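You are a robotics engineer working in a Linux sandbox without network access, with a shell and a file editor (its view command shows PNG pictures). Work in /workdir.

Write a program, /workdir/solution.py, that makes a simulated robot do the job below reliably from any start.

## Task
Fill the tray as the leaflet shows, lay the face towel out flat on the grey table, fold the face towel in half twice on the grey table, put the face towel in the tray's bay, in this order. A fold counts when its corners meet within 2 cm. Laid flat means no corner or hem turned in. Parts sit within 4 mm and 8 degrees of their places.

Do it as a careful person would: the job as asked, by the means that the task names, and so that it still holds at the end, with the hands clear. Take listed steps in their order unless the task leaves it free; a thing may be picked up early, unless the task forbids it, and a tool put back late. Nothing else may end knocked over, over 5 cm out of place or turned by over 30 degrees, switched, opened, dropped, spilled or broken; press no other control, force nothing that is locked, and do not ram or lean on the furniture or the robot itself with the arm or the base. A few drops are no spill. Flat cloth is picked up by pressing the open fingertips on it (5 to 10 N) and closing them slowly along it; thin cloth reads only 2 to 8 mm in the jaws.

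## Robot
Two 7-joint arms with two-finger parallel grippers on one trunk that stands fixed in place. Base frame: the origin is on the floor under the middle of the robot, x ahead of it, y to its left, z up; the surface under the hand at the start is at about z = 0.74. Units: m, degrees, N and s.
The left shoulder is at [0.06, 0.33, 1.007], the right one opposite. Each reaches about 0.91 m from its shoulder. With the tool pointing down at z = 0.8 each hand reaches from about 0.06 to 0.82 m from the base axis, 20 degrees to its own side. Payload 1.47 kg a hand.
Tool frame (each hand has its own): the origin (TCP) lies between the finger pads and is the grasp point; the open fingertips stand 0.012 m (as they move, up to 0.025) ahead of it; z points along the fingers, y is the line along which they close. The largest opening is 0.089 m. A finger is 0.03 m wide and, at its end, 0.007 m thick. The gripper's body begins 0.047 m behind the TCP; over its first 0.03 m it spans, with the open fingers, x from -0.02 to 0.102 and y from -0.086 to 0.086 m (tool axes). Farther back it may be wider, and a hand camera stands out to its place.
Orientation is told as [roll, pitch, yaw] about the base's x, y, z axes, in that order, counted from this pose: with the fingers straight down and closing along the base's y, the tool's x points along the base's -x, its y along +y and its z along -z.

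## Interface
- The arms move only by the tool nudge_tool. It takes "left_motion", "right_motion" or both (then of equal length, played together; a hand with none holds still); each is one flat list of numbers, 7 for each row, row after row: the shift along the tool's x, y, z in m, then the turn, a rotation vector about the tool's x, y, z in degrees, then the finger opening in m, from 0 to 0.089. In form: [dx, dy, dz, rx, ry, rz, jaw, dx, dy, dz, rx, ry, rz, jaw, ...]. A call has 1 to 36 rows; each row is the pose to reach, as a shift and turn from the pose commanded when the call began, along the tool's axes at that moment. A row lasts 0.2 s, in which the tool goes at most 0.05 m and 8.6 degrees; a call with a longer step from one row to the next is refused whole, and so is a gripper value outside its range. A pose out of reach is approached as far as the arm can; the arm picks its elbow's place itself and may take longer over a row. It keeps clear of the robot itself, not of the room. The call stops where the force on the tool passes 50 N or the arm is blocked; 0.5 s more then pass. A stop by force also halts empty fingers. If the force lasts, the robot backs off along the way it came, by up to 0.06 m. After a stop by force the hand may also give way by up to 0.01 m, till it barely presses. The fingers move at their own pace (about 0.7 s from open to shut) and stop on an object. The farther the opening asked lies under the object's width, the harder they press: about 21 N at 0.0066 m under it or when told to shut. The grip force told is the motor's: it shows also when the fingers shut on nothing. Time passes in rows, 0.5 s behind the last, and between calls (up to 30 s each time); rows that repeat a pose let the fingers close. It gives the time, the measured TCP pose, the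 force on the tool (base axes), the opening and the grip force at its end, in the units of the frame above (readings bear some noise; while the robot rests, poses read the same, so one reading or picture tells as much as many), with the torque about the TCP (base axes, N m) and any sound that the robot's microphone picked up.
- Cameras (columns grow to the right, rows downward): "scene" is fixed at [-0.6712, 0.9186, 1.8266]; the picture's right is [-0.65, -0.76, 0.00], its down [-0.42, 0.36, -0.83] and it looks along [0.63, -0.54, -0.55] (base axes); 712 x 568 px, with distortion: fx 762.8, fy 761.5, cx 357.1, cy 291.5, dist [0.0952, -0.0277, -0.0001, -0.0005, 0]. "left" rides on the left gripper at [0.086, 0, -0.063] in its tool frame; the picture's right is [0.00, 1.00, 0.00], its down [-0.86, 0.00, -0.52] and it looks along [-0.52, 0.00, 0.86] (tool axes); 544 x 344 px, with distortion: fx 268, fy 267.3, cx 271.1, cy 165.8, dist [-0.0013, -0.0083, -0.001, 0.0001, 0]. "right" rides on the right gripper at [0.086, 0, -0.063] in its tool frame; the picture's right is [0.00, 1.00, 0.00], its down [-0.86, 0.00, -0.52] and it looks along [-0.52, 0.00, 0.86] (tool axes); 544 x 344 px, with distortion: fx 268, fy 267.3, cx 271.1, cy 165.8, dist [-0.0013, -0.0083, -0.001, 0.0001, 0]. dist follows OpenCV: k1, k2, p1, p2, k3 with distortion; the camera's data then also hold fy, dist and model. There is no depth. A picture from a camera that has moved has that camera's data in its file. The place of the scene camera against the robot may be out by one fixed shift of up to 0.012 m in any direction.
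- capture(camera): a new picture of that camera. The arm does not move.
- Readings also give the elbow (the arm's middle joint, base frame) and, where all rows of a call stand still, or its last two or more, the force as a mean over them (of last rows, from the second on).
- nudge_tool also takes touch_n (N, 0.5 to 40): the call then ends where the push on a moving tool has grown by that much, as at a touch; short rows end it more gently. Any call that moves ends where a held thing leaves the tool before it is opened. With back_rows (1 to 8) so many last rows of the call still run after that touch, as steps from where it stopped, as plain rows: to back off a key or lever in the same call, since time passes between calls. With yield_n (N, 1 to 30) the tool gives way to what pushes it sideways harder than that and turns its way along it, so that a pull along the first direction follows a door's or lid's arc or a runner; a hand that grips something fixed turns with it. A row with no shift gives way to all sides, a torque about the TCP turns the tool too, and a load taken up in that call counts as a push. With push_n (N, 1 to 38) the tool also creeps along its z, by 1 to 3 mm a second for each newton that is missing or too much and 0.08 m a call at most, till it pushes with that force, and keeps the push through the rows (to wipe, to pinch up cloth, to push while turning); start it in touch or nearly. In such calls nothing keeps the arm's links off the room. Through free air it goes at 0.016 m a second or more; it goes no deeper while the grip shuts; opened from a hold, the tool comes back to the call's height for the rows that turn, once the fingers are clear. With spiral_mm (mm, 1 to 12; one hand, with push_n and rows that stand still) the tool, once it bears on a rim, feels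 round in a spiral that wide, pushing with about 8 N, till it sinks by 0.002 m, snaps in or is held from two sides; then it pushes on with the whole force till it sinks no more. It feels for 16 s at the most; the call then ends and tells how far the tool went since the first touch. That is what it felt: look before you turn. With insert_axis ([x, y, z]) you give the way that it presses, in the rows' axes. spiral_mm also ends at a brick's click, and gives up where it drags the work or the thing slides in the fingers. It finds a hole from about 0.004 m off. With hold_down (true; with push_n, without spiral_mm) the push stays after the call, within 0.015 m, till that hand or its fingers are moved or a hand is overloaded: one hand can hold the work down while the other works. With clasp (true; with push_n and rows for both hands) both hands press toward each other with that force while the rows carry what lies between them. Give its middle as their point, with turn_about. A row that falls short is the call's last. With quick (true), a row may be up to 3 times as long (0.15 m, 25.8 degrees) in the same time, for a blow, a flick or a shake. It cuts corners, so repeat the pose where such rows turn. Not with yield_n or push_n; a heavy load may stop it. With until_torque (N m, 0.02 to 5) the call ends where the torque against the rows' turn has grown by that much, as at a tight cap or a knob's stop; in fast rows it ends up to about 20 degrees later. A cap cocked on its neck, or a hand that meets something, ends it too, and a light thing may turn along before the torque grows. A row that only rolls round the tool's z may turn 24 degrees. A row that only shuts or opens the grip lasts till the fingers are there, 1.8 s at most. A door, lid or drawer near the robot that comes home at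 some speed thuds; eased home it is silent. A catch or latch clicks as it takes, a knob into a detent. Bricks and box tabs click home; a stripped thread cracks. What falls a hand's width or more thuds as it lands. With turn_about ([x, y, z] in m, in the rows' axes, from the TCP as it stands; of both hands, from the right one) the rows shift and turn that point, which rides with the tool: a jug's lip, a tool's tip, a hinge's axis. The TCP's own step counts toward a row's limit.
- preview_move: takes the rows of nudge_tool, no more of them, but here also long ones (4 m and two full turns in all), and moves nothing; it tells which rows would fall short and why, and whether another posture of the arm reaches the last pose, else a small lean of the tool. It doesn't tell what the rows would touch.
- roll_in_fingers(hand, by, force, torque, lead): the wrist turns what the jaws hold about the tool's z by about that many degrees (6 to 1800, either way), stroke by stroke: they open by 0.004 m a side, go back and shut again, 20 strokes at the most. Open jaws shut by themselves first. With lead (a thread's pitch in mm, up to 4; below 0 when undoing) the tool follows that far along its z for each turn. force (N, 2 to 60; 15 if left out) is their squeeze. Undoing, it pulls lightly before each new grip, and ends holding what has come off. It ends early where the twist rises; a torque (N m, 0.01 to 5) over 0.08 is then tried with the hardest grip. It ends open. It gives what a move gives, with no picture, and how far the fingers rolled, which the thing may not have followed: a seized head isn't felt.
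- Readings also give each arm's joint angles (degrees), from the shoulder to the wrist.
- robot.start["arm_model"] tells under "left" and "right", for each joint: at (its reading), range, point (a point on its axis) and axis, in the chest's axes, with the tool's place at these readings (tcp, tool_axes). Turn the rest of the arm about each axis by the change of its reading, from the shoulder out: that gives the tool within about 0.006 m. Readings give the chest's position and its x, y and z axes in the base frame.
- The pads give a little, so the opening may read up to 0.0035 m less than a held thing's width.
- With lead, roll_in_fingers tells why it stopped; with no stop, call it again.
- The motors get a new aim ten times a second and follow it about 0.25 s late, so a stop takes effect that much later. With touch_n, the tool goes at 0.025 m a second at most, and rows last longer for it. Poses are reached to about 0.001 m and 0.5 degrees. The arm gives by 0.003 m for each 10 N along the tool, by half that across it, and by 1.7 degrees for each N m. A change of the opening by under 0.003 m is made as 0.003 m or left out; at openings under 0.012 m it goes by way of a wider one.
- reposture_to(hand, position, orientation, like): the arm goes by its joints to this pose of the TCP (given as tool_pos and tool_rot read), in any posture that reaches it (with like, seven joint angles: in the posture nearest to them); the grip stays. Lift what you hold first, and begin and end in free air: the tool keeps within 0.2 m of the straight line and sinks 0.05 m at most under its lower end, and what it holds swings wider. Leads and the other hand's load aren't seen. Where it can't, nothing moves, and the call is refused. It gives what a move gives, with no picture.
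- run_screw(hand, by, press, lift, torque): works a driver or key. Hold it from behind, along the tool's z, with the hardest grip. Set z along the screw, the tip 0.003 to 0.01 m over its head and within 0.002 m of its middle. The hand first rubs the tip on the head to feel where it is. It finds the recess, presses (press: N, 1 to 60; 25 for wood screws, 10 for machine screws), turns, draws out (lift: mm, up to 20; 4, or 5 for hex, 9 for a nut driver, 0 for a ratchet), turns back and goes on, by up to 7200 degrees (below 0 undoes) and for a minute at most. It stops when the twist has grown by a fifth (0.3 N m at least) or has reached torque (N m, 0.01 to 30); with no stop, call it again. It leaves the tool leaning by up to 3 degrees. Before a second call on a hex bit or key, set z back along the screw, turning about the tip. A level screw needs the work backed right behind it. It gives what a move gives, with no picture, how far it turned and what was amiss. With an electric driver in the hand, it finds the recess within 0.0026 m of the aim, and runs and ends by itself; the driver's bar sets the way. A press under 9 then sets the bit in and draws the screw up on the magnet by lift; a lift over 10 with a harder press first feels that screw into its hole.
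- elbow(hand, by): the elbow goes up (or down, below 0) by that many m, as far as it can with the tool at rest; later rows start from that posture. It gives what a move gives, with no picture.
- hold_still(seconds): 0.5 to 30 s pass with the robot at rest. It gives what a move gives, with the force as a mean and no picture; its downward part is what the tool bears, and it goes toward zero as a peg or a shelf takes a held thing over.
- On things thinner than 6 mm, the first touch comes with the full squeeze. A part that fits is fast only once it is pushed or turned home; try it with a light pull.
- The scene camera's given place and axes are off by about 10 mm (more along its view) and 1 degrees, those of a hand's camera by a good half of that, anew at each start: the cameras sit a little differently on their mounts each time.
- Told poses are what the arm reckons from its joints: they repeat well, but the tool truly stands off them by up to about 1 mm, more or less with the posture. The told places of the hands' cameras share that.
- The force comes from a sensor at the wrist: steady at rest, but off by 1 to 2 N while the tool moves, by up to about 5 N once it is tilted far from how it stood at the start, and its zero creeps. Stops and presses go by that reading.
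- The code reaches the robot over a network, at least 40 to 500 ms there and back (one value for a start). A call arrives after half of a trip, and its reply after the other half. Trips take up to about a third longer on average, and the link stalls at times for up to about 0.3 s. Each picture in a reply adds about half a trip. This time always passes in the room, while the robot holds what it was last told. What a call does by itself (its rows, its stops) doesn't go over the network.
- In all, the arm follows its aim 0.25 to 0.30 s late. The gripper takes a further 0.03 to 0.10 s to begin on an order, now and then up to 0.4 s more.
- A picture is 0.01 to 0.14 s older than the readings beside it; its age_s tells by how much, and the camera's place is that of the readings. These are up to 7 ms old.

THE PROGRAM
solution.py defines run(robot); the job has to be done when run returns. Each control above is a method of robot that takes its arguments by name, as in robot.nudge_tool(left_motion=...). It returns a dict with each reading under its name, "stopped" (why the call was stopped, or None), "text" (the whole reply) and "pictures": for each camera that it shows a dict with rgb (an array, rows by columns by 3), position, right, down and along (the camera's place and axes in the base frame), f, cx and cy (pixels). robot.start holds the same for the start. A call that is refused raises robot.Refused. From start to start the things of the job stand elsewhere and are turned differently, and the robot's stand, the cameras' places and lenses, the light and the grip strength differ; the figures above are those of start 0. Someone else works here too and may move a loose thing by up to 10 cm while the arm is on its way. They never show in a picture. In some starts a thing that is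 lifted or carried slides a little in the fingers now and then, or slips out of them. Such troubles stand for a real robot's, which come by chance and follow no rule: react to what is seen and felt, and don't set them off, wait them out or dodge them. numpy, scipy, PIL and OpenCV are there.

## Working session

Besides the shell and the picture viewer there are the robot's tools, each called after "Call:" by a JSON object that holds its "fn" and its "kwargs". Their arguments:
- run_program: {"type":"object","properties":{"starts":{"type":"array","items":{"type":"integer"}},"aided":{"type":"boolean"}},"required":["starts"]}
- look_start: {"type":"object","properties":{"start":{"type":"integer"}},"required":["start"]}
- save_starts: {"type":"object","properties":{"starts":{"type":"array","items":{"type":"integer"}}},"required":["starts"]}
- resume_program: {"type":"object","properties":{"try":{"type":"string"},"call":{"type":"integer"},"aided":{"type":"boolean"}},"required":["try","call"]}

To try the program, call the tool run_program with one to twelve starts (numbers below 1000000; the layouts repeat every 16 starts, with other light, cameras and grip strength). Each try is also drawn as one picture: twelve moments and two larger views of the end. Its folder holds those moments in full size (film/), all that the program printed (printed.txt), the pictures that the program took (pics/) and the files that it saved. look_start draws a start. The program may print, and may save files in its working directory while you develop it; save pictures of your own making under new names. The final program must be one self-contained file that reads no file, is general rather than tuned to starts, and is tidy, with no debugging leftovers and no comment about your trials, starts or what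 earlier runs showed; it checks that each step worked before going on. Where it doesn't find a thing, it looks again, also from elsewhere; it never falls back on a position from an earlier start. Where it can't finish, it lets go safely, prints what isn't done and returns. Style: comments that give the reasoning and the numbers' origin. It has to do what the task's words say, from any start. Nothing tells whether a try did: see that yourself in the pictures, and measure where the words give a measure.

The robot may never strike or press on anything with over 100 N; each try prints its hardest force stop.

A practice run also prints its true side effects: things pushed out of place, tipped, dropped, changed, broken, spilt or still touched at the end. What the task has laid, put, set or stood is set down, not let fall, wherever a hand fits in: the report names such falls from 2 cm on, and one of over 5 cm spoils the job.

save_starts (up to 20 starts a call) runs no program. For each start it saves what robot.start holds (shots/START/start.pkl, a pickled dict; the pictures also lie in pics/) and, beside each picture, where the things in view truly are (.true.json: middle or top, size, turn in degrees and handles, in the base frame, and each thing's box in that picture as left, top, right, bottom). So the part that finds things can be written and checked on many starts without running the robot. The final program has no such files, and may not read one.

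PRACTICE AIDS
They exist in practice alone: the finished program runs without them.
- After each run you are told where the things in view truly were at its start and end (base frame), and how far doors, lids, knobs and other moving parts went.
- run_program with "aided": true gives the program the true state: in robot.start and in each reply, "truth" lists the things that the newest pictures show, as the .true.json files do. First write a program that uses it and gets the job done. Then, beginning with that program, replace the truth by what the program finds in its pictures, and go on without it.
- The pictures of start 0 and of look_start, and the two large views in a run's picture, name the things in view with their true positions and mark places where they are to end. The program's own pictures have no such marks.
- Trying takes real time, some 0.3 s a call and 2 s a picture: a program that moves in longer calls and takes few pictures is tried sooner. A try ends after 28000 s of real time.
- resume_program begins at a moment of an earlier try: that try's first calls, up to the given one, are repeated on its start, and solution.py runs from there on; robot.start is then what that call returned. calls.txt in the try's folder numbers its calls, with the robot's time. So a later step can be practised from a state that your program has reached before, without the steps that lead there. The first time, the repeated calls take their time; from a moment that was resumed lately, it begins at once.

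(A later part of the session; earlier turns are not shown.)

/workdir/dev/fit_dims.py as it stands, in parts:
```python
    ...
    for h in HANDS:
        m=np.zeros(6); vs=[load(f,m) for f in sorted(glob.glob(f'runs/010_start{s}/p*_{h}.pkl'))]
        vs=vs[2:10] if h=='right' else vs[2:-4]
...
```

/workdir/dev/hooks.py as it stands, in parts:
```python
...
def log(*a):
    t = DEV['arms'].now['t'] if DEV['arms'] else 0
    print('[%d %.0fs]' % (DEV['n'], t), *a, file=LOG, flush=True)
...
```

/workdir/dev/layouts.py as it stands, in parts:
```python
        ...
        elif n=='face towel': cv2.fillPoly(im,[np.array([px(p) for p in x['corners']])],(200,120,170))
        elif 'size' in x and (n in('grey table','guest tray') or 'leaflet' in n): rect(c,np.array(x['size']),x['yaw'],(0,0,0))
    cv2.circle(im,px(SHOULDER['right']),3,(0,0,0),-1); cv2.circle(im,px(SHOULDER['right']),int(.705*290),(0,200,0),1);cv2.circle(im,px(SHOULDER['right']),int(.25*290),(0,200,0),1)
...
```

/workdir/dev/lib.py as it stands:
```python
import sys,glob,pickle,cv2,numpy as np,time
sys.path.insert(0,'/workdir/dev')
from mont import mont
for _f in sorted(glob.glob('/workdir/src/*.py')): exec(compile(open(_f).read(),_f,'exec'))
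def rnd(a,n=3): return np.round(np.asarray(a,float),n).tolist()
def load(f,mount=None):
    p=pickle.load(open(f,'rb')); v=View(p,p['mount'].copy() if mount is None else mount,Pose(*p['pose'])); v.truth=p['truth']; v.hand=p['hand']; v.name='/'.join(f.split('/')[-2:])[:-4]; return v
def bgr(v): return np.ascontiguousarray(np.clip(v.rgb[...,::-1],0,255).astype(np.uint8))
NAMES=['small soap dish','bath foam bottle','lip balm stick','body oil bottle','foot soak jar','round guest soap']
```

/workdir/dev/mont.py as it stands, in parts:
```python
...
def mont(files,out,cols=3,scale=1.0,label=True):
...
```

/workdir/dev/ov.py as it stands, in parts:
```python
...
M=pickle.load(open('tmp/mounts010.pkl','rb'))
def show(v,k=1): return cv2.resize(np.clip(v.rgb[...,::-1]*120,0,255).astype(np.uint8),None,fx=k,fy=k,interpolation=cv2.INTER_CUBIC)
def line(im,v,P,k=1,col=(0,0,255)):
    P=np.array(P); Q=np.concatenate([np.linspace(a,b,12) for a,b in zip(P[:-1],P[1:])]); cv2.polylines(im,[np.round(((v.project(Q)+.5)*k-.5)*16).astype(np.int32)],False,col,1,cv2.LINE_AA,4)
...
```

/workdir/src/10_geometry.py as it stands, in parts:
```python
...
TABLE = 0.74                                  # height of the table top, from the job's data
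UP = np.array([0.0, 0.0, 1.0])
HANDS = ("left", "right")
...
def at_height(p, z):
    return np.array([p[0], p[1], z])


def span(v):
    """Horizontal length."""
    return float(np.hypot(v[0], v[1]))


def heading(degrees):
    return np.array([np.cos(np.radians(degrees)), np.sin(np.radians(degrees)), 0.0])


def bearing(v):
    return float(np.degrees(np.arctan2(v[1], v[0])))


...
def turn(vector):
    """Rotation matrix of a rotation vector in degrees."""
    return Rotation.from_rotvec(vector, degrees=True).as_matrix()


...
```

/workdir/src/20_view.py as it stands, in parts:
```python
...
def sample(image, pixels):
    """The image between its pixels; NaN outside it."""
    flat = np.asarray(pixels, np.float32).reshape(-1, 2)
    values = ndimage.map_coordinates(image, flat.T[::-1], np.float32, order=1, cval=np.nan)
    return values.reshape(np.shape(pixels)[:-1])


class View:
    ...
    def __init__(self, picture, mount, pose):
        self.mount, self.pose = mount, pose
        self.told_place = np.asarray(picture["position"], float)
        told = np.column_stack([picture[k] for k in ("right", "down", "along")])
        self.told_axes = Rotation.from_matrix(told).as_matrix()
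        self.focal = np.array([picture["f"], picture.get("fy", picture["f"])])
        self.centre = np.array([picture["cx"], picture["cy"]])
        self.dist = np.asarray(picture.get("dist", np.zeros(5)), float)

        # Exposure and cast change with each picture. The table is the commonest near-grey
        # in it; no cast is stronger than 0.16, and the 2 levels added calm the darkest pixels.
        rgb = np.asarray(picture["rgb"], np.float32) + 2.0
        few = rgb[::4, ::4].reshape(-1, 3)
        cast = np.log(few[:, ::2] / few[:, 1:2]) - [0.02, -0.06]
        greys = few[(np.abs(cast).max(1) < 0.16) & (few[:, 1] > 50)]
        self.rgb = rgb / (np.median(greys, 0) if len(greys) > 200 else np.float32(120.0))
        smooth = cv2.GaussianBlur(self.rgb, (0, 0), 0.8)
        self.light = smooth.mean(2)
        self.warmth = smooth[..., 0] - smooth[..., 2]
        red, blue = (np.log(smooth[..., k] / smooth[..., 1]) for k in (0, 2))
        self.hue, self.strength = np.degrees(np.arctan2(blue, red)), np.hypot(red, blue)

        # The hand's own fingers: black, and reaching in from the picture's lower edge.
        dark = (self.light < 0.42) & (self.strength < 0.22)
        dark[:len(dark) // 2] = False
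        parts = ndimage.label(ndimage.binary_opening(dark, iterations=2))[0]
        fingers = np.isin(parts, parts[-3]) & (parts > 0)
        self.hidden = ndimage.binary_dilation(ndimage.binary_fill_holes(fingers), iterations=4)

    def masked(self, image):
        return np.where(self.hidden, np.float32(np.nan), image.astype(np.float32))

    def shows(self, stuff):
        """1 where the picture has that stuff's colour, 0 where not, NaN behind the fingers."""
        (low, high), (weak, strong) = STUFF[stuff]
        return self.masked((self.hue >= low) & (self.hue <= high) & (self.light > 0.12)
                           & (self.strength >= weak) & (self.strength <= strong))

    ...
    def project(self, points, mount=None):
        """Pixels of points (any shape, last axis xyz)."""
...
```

View /workdir/tmp/m.png

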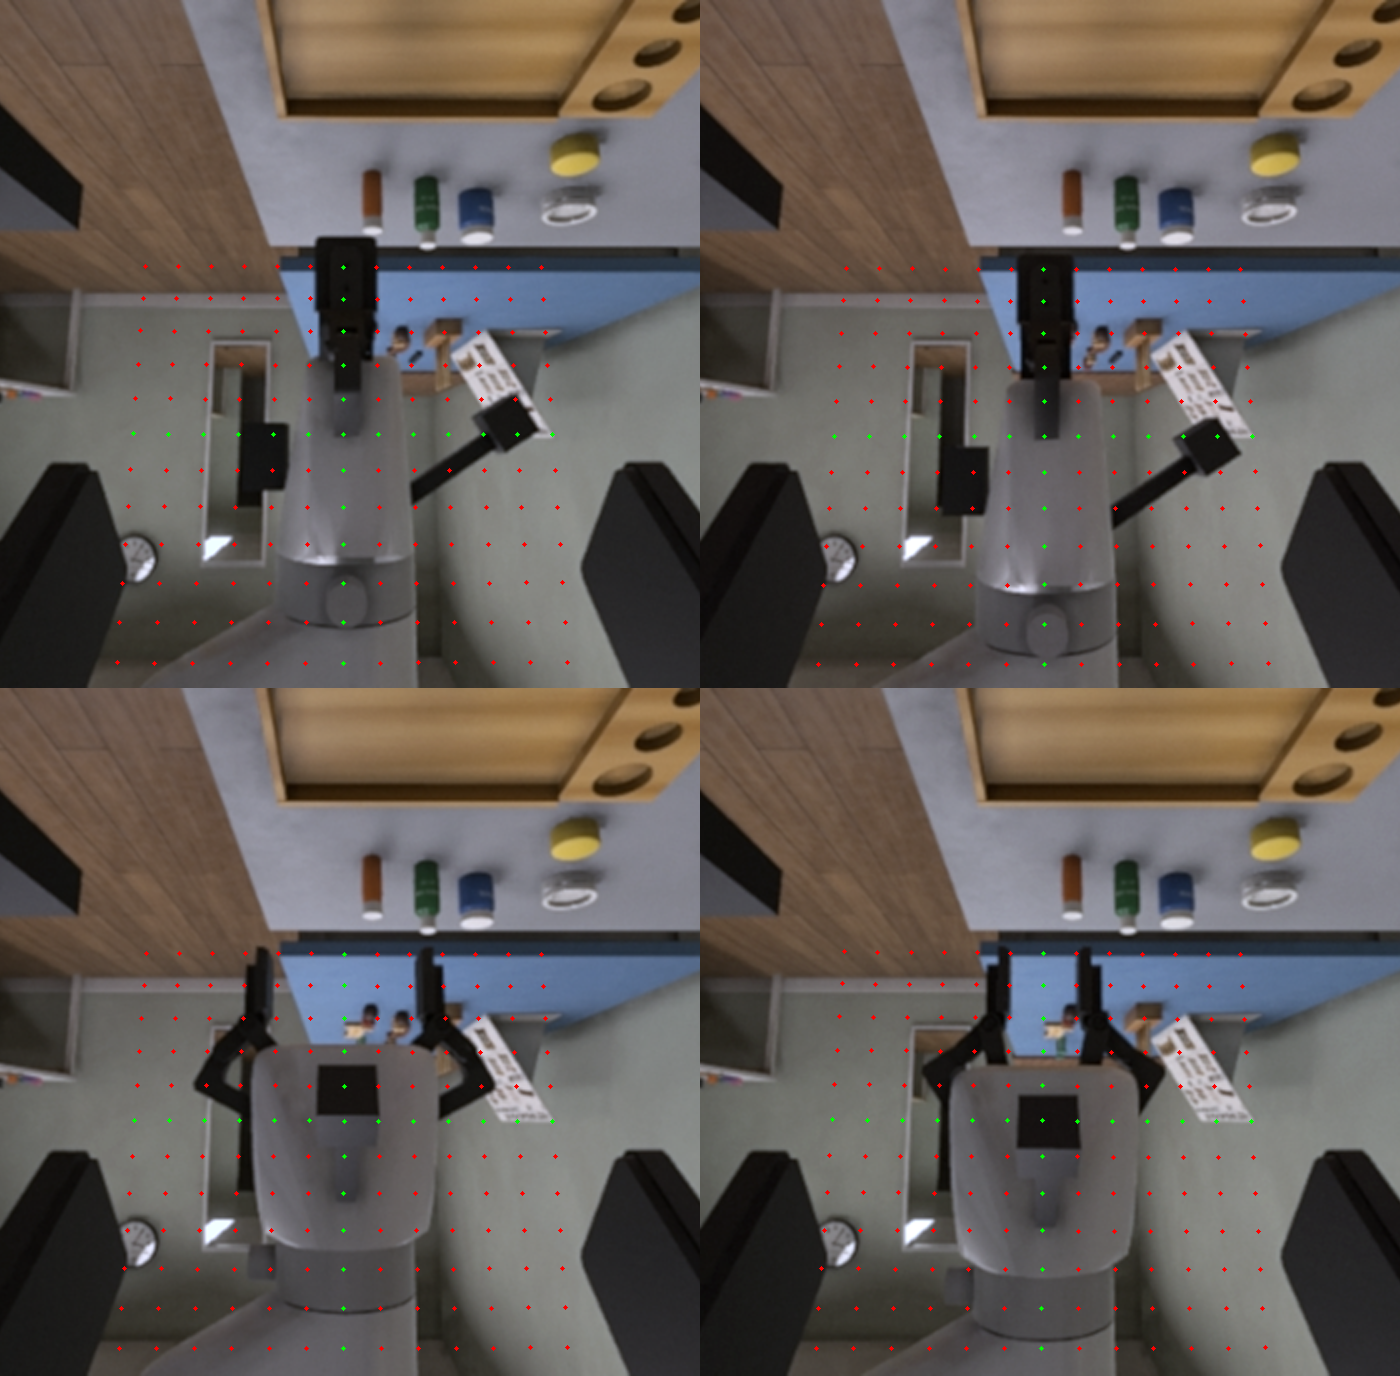

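```bash
cd /workdir; cat > src/40_things.py <<'EOF'

# ---------------------------------------------------------------------------------------
# The tray, its parts and the leaflet. Their sizes are measured in calibrated pictures.
# ---------------------------------------------------------------------------------------

# The tray's own axes: u from its middle toward the row of pockets, v to the left of that.
TRAY_HALF = (0.145, 0.118)
WALL_TOP, BLOCK_TOP, TRAY_FLOOR, DISH_FLOOR = 0.022, 0.018, 0.006, 0.004
BLOCK_U, POCKET_U, BAY_U = 0.071, 0.1083, -0.034
BAY_HALF = (0.103, 0.110)

# body: height of the coloured part; top: radius of the flat top; pocket: its v in the tray;
# grip: height of the fingertips on the part, such that they stay over the 12 mm deep pocket.
# The order is the leaflet's. It also brings each bottle in between lower neighbours.
Part = namedtuple("Part", "name stuff radius height body top pocket grip")
DISH, SOAP, *BOTTLES = PARTS = (
    Part("soap dish", "grey", 0.028, 0.022, 0.022, 0.028, 0.083, 0.0135),
    Part("soap", "yellow", 0.0205, 0.023, 0.023, 0.020, 0.083, 0.015),
    Part("foot soak jar", "blue", 0.019, 0.052, 0.040, 0.0175, -0.092, 0.022),
    Part("lip balm", "orange", 0.010, 0.062, 0.049, 0.010, -0.010, 0.036),
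    Part("body oil", "green", 0.013, 0.072, 0.056, 0.008, -0.047, 0.036),
    Part("bath foam", "pink", 0.015, 0.085, 0.066, 0.009, 0.029, 0.045))
PLAY = 0.001                                  # a pocket's radius over its part's

# The leaflet's face, from the middle of its lower edge: half its width, its lean, its height.
LEAFLET = (0.21, 0.134, 0.265)
RING = np.array([heading(a) for a in np.arange(32) * 11.25])


class Spot(namedtuple("Spot", "x y yaw")):
    """Where a thing stands on the table; turns its own coordinates into the base's and back."""

    def world(self, local):
        return np.asarray(local) @ turn(UP * self.yaw).T + [self.x, self.y, TABLE]

    def local(self, points):
        return (np.asarray(points) - [self.x, self.y, TABLE]) @ turn(UP * self.yaw)


def plan_grid(low, high, pitch, z):
    """Points of a level rectangle; the first index runs along x, the second along y."""
    x, y = np.meshgrid(*[np.arange(low[k], high[k], pitch) for k in (0, 1)], indexing="ij")
    return np.stack([x, y, np.full_like(x, z)], -1)


WORK_AREA = (np.array([0.15, -0.75]), np.array([1.05, 0.85]))   # what the hands can get at


def spot_tray(views):
    """The tray's rough place: the best fit of a wooden rectangle with grey round it."""
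    pitch, best = 0.005, (0.0, None)
    grid = plan_grid(*WORK_AREA, pitch, TABLE + BLOCK_TOP)
    wood = sum(np.nan_to_num(2 * v.at(v.shows("wood"), grid) - 1) for v in views).clip(-1, 1)
    grey = sum(np.nan_to_num(v.at(v.shows("grey"), grid)) for v in views).clip(0, 1)
    patch = plan_grid((-0.22, -0.22), (0.221, 0.221), pitch, 0.0)
    for yaw in range(-40, 41, 4):             # the pockets face away from the robot
        out = (np.abs(patch @ turn(UP * yaw))[..., :2] - TRAY_HALF).max(-1)
        inside, around = out < 0, (out > 0) & (out < 0.025)
        score = sum(cv2.filter2D(image, -1, (part / part.sum()).astype(np.float32),
                                 borderType=cv2.BORDER_CONSTANT)
                    for image, part in ((wood, inside), (grey / 2, around)))
        at = np.unravel_index(np.argmax(score), score.shape)
        best = max(best, (score[at], Spot(*grid[at][:2], yaw)), key=lambda b: b[0])
    return best[1] if best[0] > 0.8 else None   # a whole tray scores 1.5


def tray_edges(tray, view, reach):
    """Points of the tray (its own axes) with the pixel and normal of their edge in a view."""
    (long, wide), eye = TRAY_HALF, tray.local(view.place)
    corners = np.array([[long, -wide, 0], [long, wide, 0], [-long, wide, 0], [-long, -wide, 0]])
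    outline, outward = [], []
    for k, normal in enumerate(RING[::8]):
        side = np.linspace(corners[k], corners[(k + 1) % 4], 32)[1:-1]
        if (eye - corners[k]) @ normal < 0:   # seen from outside, a wall ends at the table
            side[:, 2] = np.where(side[:, 0] > BLOCK_U, BLOCK_TOP, WALL_TOP)
        outline.append(side)
        outward.append(np.tile(normal, (len(side), 1)))
    kinds = [(view.warmth, np.vstack(outline), np.vstack(outward), "grey")]
    if reach <= 6:                            # farther off, one pocket is taken for another
        pockets = [p for p in PARTS if p is not SOAP]
        rims = [[POCKET_U, p.pocket, BLOCK_TOP] + RING * (p.radius + PLAY) for p in pockets]
        kinds.append((view.light, np.vstack(rims), np.tile(-RING, (len(pockets), 1)), "wood"))
    found = []
    for image, points, normals, beyond in kinds:
        ok, pixels, across = view.edges(image, tray.world(points),
                                        normals @ turn(UP * tray.yaw).T, reach, 0.03)
        # The colours to both sides tell the tray's edges from those of things before it.
        ok &= sample(view.shows("wood"), pixels - 3 * across) > 0.5
        ok &= sample(view.shows(beyond), pixels + 4 * across) > 0.5
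        found.append((points[ok], pixels[ok], across[ok]))
    return [np.vstack(column) for column in zip(*found)]


def fit_tray(tray, views, reaches, calibrate=False):
    """Fits the tray to its edges in views of one camera, and with calibrate that camera's
    mount too. Gives the tray and how many edge points lie within a pixel of it."""
    mount = views[0].mount
    for reach in reaches:
        edges = [tray_edges(tray, view, reach) for view in views]

        def misses(x):
            spot, error = Spot(*x[:3]), x[3:] if calibrate else mount
            off = [np.sum((view.project(spot.world(points), error) - pixels) * across, 1)
                   for view, (points, pixels, across) in zip(views, edges)]
            # What the edges leave open stays near: the mounts err by some 8 mm and 0.6 degrees.
            return np.concatenate(off + [(x - np.r_[tray, np.zeros(6)][:len(x)]) / scale])

        scale = np.array([0.02, 0.02, 3.0] + [0.008] * 3 + [0.6] * 3)[:9 if calibrate else 3]
        fit = least_squares(misses, np.r_[tray, mount][:len(scale)], loss="cauchy",
                            f_scale=max(0.5, reach / 5), x_scale=scale)
        tray = Spot(*fit.x[:3])
        if calibrate:
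            mount[:] = fit.x[3:]
    return tray, int(np.sum(np.abs(fit.fun[:-len(scale)]) < 1.0))


def leaflet_face(across, up):
    """Points of the leaflet's face (its own axes); across runs -1 to 1, up 0 to 1."""
    across, up = np.broadcast_arrays(across, up)
    return np.stack([up * LEAFLET[1], across * LEAFLET[0], up * LEAFLET[2]], -1)


def spot_leaflet(views, tray):
    """The leaflet stands beyond the tray: an outline with print inside and bare table outside."""
    along, up = np.linspace(-1, 1, 15), np.linspace(0.03, 0.4, 6)

    def outline(by):
        return np.vstack([leaflet_face(along, -by), leaflet_face(-1 - by, up), leaflet_face(1 + by, up)])

    points = np.vstack([outline(0.0), outline(0.07), outline(-0.25)])
    weights = np.repeat([1.0, -1.2, 0.5], len(points) // 3)
    lines = []
    for view in views:
        lined = cv2.Canny(np.uint8(np.clip(120 + 100 * np.log(view.light), 0, 255)), 15, 35)
        lines.append(view.masked(np.exp(-(ndimage.distance_transform_edt(lined == 0) / 3.0) ** 2)))
    spot = Spot(tray.x + 0.3, tray.y + 0.25, 0.0)
    for wide, pitch, turned, step in (((0.18, 0.3), 0.01, 30, 3.0), ((0.015, 0.02), 0.003, 3, 1.0)):
        grid = plan_grid(spot[:2] - np.array(wide), spot[:2] + np.array(wide), pitch, TABLE)
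        grid, tries = grid.reshape(-1, 1, 3), []
        for yaw in spot.yaw + np.arange(-turned, turned + 0.1, step):
            placed = grid + points @ turn(UP * yaw).T
            score = sum(np.nan_to_num(v.at(image, placed)) for v, image in zip(views, lines)) @ weights
            tries.append((score.max(), Spot(*grid[np.argmax(score), 0, :2], yaw)))
        score, spot = max(tries)
    return spot if score > 12 else None       # as if 12 outline points met a line


def top_image(view, part):
    """An image in which a part's top stands out: tops are white, but for the soap's."""
    return view.warmth if part is SOAP else view.white


def fit_top(view, part, foot, reach=4):
    """Fits a standing part's foot to the round edge of its top. Gives the foot and the share
    of the edge that lies within a pixel."""
    rim = RING * part.top + UP * part.height
    for reach in (reach, 2):
        ok, pixels, across = view.edges(top_image(view, part), foot + rim, RING, reach, 0.04)
        if ok.sum() < 8:
            return foot, 0.0
        fit = least_squares(lambda xy: np.sum((view.project(at_height(xy, foot[2]) + rim[ok])
                                               - pixels[ok]) * across[ok], 1),
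                            foot[:2], loss="cauchy", f_scale=0.5, x_scale=0.001)
        foot = at_height(fit.x, foot[2])
    return foot, np.sum(np.abs(fit.fun) < 1.0) / len(RING)


def body_colour(view, part, foot):
    """How much of the side that a standing part turns to the camera has the part's colour."""
    toward = bearing(view.place - foot)
    points = [foot + heading(toward + a) * part.radius * 0.7 + UP * part.body * f
              for a in (-50, 0, 50) for f in (0.3, 0.55, 0.8)]
    return float(np.mean(np.nan_to_num(view.at(view.shows(part.stuff), np.array(points)))))


def spot_tops(view, part, low, high, base=TABLE):
    """Feet of the places in a rectangle where a view has a top of the part's size and height."""
    pitch = 0.002
    grid = plan_grid(low, high, pitch, base + part.height)
    plan = np.nan_to_num(view.at(view.masked(top_image(view, part)), grid), nan=0.0)
    steps = [[np.roll(plan, np.round(-ray[:2] * r / pitch).astype(int), (0, 1))
              for r in (part.top - 0.003, part.top + 0.003)] for ray in RING[::2]]
    # Brighter inside than outside nearly all round: 13 of 16 rays.
    contrast = np.partition([inner - outer for inner, outer in steps], 3, axis=0)[3]
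    peaks = (contrast > 0.08) & (contrast == ndimage.maximum_filter(contrast, 9))
    order = np.argsort(-contrast[peaks])[:8]
    fits = [fit_top(view, part, at_height(point, base)) for point in grid[peaks][order]]
    return [foot for foot, share in fits if share > 0.7]

EOF
python3 - <<'EOF'
import re
s=open('/workdir/src/20_view.py').read()
s=s.replace("self.light = smooth.mean(2)\n","self.light, self.white = smooth.mean(2), smooth.min(2)\n")
open('/workdir/src/20_view.py','w').write(s)
EOF
cat > dev/t.py <<'EOF'
from ov import *
ims=[]
TN=dict(zip([p.name for p in PARTS],['small soap dish','round guest soap','foot soak jar','lip balm stick','body oil bottle','bath foam bottle']))
for s in (0,2,6,11,12,13):
    m={h:np.zeros(6) for h in HANDS}
    V={h:[load(f,m[h]) for f in sorted(glob.glob(f'runs/010_start{s}/p*_{h}.pkl'))] for h in HANDS}
    T={}
    for h in HANDS:
        for v in V[h]: T.update(v.truth)
    t0=time.time(); sv=V['right'][:2]+V['left'][:2]; tray=spot_tray(sv); t1=time.time()
    c=np.array(T['guest tray']['centre'][:2]+[0])
    print(s,'coarse',rnd((np.array(tray)-c)*[1e3,1e3,1],1),end=' ')
    R=V['right']; tr,n=fit_tray(tray,R[:2]+R[3:6],(25,10,6,3,3),True); print('R',rnd((np.array(tr)-c)*[1e3,1e3,1],1),n,rnd((m['right']-M[s,'right'])*[1e3,1e3,1e3,1,1,1],1),end=' ')
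    L=V['left']; tl,n=fit_tray(tr,L[:5],(25,10,6,3,3),True); print('L',rnd((np.array(tl)-c)*[1e3,1e3,1],1),n,rnd((m['left']-M[s,'left'])*[1e3,1e3,1e3,1,1,1],1))
    t2=time.time(); lf=spot_leaflet(sv,tr); t3=time.time()
    Lf=T['leaflet']; tc=np.array(Lf['centre'])-heading(Lf['yaw']+90)*.0965
    print('   leaflet',None if lf is None else rnd((np.array(lf)-[tc[0],tc[1],Lf['yaw']+90])*[1e3,1e3,1],0),rnd([t1-t0,t2-t1,t3-t2],1))
    for p in PARTS:
        t0=time.time(); out=[]
        for v in R[:2]:
            for f in spot_tops(v,p,WORK_AREA[0],(1.05,.2)):
                e=(f[:2]-T[TN[p.name]]['centre'][:2])*1e3; out.append((rnd(e,1) if span(e)<10 else 'X',round(max(body_colour(w,p,f) for w in R[:2]),1)))
        print('   ',p.name,out,round(time.time()-t0,1))
EOF
python3 dev/t.py
```

```text
0 coarse [5.0, 7.0, 0.0] R [-0.1, -0.6, 0.1] 1073 [0.1, -0.7, 0.1, -0.1, -0.0, -0.1] L [-0.9, 0.4, -0.1] 913 [0.4, 0.2, 0.2, 0.1, -0.1, 0.0]
   leaflet [-3.0, 2.0, -1.0] [0.1, 0.3, 1.1]
    soap dish [([-0.1, -1.6], 1.0)] 0.1
    soap [([-0.4, -1.8], 1.0), ([1.5, -0.9], 1.0)] 0.1
    foot soak jar [([0.1, -0.4], 0.8)] 0.1
    lip balm [([0.5, -0.7], 0.3), ('X', 0.0), ('X', 0.0)] 0.2
    body oil [([-0.4, -1.0], 1.0), ('X', 0.0)] 0.2
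    bath foam [('X', 0.0), ([0.0, -1.8], 1.0), ([-0.4, -1.2], 1.0)] 0.2
2 coarse [0.0, 1.0, 0.0] R [-0.4, -0.6, 0.0] 1215 [-0.4, -0.4, 0.2, -0.0, 0.1, -0.1] L [-1.0, 0.4, -0.0] 748 [1.2, -0.5, 0.1, -0.1, -0.2, 0.3]
   leaflet [-2.0, -9.0, 1.0] [0.1, 0.3, 0.8]
    soap dish [([0.3, 0.0], 1.0)] 0.1
    soap [([0.2, 0.8], 1.0), ([0.2, 0.2], 1.0)] 0.1
    foot soak jar [([-0.3, -0.2], 0.1)] 0.1
    lip balm [([-0.2, 0.2], 0.4), ('X', 0.0), ('X', 0.0)] 0.2
    body oil [([-0.5, -0.6], 1.0), ('X', 0.0), ('X', 0.0)] 0.2
    bath foam [('X', 0.0), ([-0.1, -0.1], 1.0), ([-0.8, -0.9], 1.0), ('X', 0.0)] 0.2
6 coarse [5.0, -14.0, 0.0] R [-1.4, 0.1, 0.1] 1047 [-0.1, -0.5, 0.2, -0.1, -0.0, -0.1] L [0.8, -0.5, 0.0] 946 [0.4, -0.2, 0.0, -0.0, -0.1, 0.1]
   leaflet [-3.0, 2.0, 0.0] [0.1, 0.3, 0.7]
    soap dish [([-0.7, 0.1], 1.0)] 0.1
    soap [([-1.8, 1.0], 1.0)] 0.1
    foot soak jar [([-1.6, 0.3], 1.0), ([-1.0, 0.8], 0.9)] 0.1
    lip balm [([-1.1, 0.3], 0.3), ([-0.8, 0.6], 0.3)] 0.1
    body oil [([-0.8, -0.2], 1.0), ([-0.9, 0.1], 1.0)] 0.2
    bath foam [('X', 0.0), ('X', 0.0), ('X', 0.0)] 0.2
11 coarse [5.0, 1.0, 0.0] R [-0.7, 0.3, 0.3] 1127 [-0.1, 0.2, 0.2, 0.1, -0.0, -0.2] L [-0.6, -0.6, 0.1] 845 [0.5, -0.0, 0.3, 0.0, -0.1, -0.0]
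   leaflet [-1.0, 36.0, 1.0] [0.1, 0.3, 0.8]
    soap dish [([0.3, 0.1], 1.0)] 0.1
    soap [([-0.4, 0.9], 1.0), ([1.0, 1.2], 1.0)] 0.1
    foot soak jar [([-0.1, 0.7], 0.5), ([0.7, 0.8], 0.4)] 0.1
    lip balm [('X', 0.0), ([-0.3, 1.1], 1.0), ([-1.0, 0.7], 1.0), ('X', 0.0)] 0.2
    body oil [([0.2, 0.5], 1.0), ('X', 0.0), ([-0.4, 0.3], 1.0)] 0.2
    bath foam [([-0.1, -0.0], 1.0), ('X', 0.0), ('X', 0.0), ('X', 0.0), ('X', 0.0)] 0.2
12 coarse [0.0, 1.0, 0.0] R [-1.1, -0.9, -0.0] 1192 [-0.0, -0.4, 0.1, -0.0, 0.0, -0.0] L [0.4, 0.1, -0.2] 654 [0.6, -0.0, 0.1, 0.0, -0.1, 0.1]
   leaflet [-6.0, 0.0, -1.0] [0.1, 0.2, 0.8]
    soap dish [([-0.9, -0.3], 1.0)] 0.1
    soap [([-2.0, 0.7], 1.0), ([-0.5, 0.5], 1.0)] 0.1
    foot soak jar [([-0.6, -0.6], 0.9)] 0.1
    lip balm [('X', 0.0), ([-1.1, -0.2], 0.4), ('X', 0.0)] 0.1
    body oil [([-1.3, 0.3], 0.9), ('X', 0.0)] 0.2
    bath foam [([-0.8, -1.4], 1.0), ('X', 0.0), ('X', 0.0), ([-1.4, -1.9], 1.0)] 0.1
13 coarse [0.0, -3.0, 0.0] R [1.5, 0.6, -0.2] 1186 [-0.6, -1.1, 0.3, -0.2, 0.1, -0.1] L [-1.1, 0.7, -0.1] 839 [0.8, -0.2, 0.1, -0.0, -0.1, 0.1]
   leaflet [-11.0, 30.0, 0.0] [0.1, 0.3, 0.8]
    soap dish [([1.5, 0.2], 1.0), ([1.1, 0.2], 1.0)] 0.1
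    soap [([-0.3, 0.4], 1.0)] 0.1
    foot soak jar [([0.6, 0.2], 0.7)] 0.1
    lip balm [([1.2, -0.3], 0.8), ([1.6, -0.2], 0.7), ('X', 0.0), ('X', 0.0), ('X', 0.0)] 0.1
    body oil [([-1.9, 2.9], 1.0)] 0.2
    bath foam [('X', 0.0), ('X', 0.0), ([2.1, -0.1], 1.0)] 0.2
```

```bash
cd /workdir; cat > dev/t.py <<'EOF'
from ov import *
ims=[]
for s in (11,13):
    V={h:[load(f,M[s,h]) for f in sorted(glob.glob(f'runs/010_start{s}/p*_{h}.pkl'))] for h in HANDS}
    T={}
    for h in HANDS:
        for v in V[h]: T.update(v.truth)
    Lf=T['leaflet']; tc=np.array(Lf['centre'])-heading(Lf['yaw']+90)*.0965; sp=Spot(tc[0],tc[1],Lf['yaw']+90)
    for v in (V['right'][1],V['left'][0],V['left'][1]):
        im=show(v); lined = cv2.Canny(np.uint8(np.clip(120 + 100 * np.log(v.light), 0, 255)), 15, 35); im[lined>0]=(0,255,0)
        line(im,v,sp.world(leaflet_face(np.array([-1,1,1,-1,-1.]),np.array([0,0,1,1,0.])))); ims.append(im)
mont(ims,'tmp/m.png',3)
EOF
python3 dev/t.py
```

```text
(no output)
```

View /workdir/tmp/m.png

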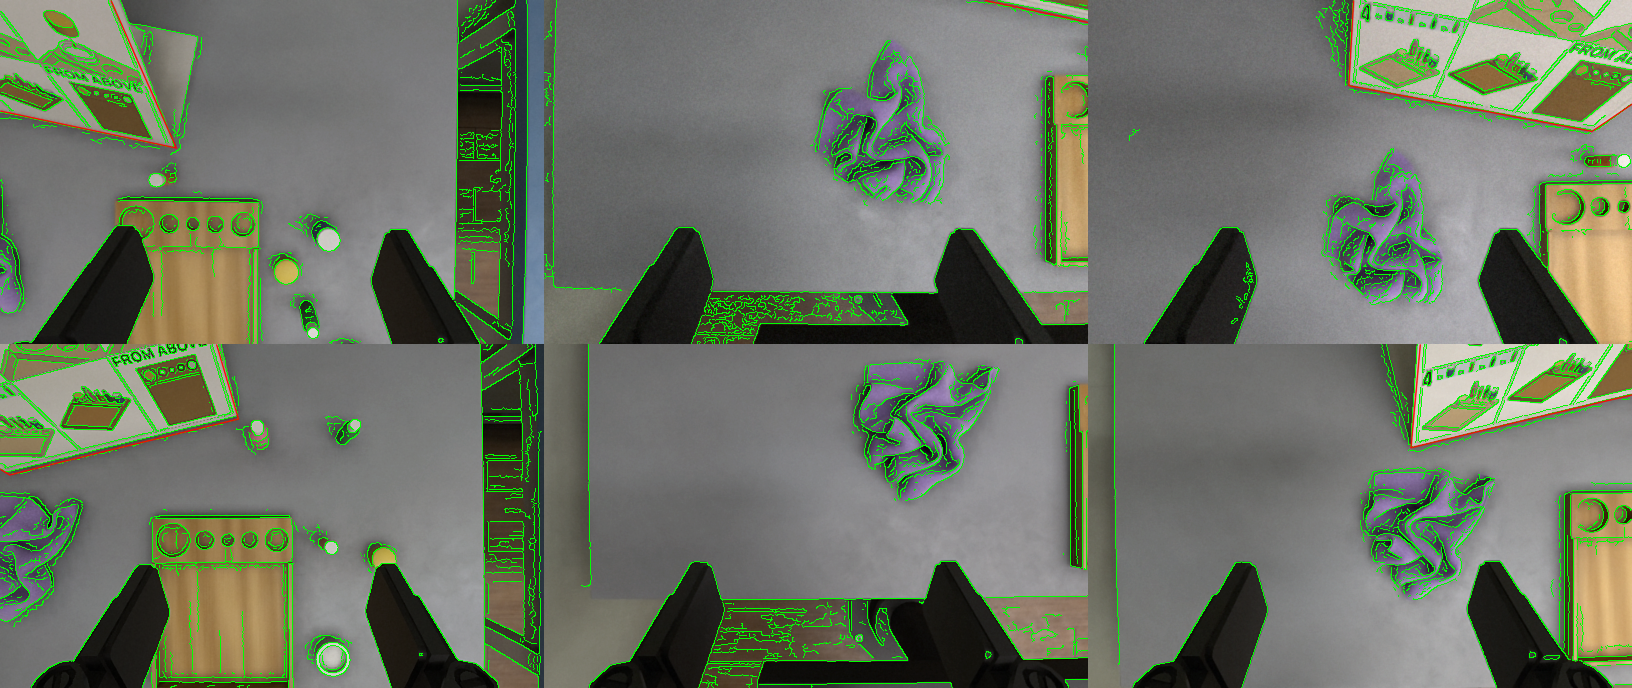

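```bash
cd /workdir; python3 - <<'EOF'
s=open('/workdir/src/40_things.py').read()
s=s.replace("""        lined = cv2.Canny(np.uint8(np.clip(120 + 100 * np.log(view.light), 0, 255)), 15, 35)
        lines.append(view.masked(np.exp(-(ndimage.distance_transform_edt(lined == 0) / 3.0) ** 2)))
""","""        # Print and edges are sharp, shadows are soft.
        plain = np.abs(view.light - cv2.GaussianBlur(view.light, (0, 0), 1.5)) < 0.025
        lines.append(view.masked(np.exp(-(ndimage.distance_transform_edt(plain) / 2.5) ** 2)))
""")
open('/workdir/src/40_things.py','w').write(s)
EOF
cat > dev/t.py <<'EOF'
from ov import *
ims=[]
for s in (0,2,6,11,12,13):
    V={h:[load(f,M[s,h]) for f in sorted(glob.glob(f'runs/010_start{s}/p*_{h}.pkl'))] for h in HANDS}
    T={}
    for h in HANDS:
        for v in V[h]: T.update(v.truth)
    Lf=T['leaflet']; tc=np.array(Lf['centre'])-heading(Lf['yaw']+90)*.0965; sp=Spot(tc[0],tc[1],Lf['yaw']+90)
    tr=Spot(*T['guest tray']['centre'][:2],0)
    for sv in (V['right'][:2]+V['left'][:2],V['right'][1:2]):
        lf=spot_leaflet(sv,tr); print(s,None if lf is None else rnd((np.array(lf)-sp)*[1e3,1e3,1],0))
EOF
python3 dev/t.py
```

```text
0 [-3.0, -4.0, 0.0]
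0 [-3.0, -7.0, 0.0]
2 [-2.0, -5.0, 0.0]
2 [-5.0, -8.0, 0.0]
6 [1.0, -2.0, 0.0]
6 [1.0, 38.0, 1.0]
11 [-3.0, 2.0, 1.0]
11 [80.0, 6.0, -11.0]
12 [-4.0, 4.0, -1.0]
12 [-4.0, -2.0, 0.0]
13 [2.0, -0.0, 0.0]
13 [8.0, -3.0, 1.0]
```

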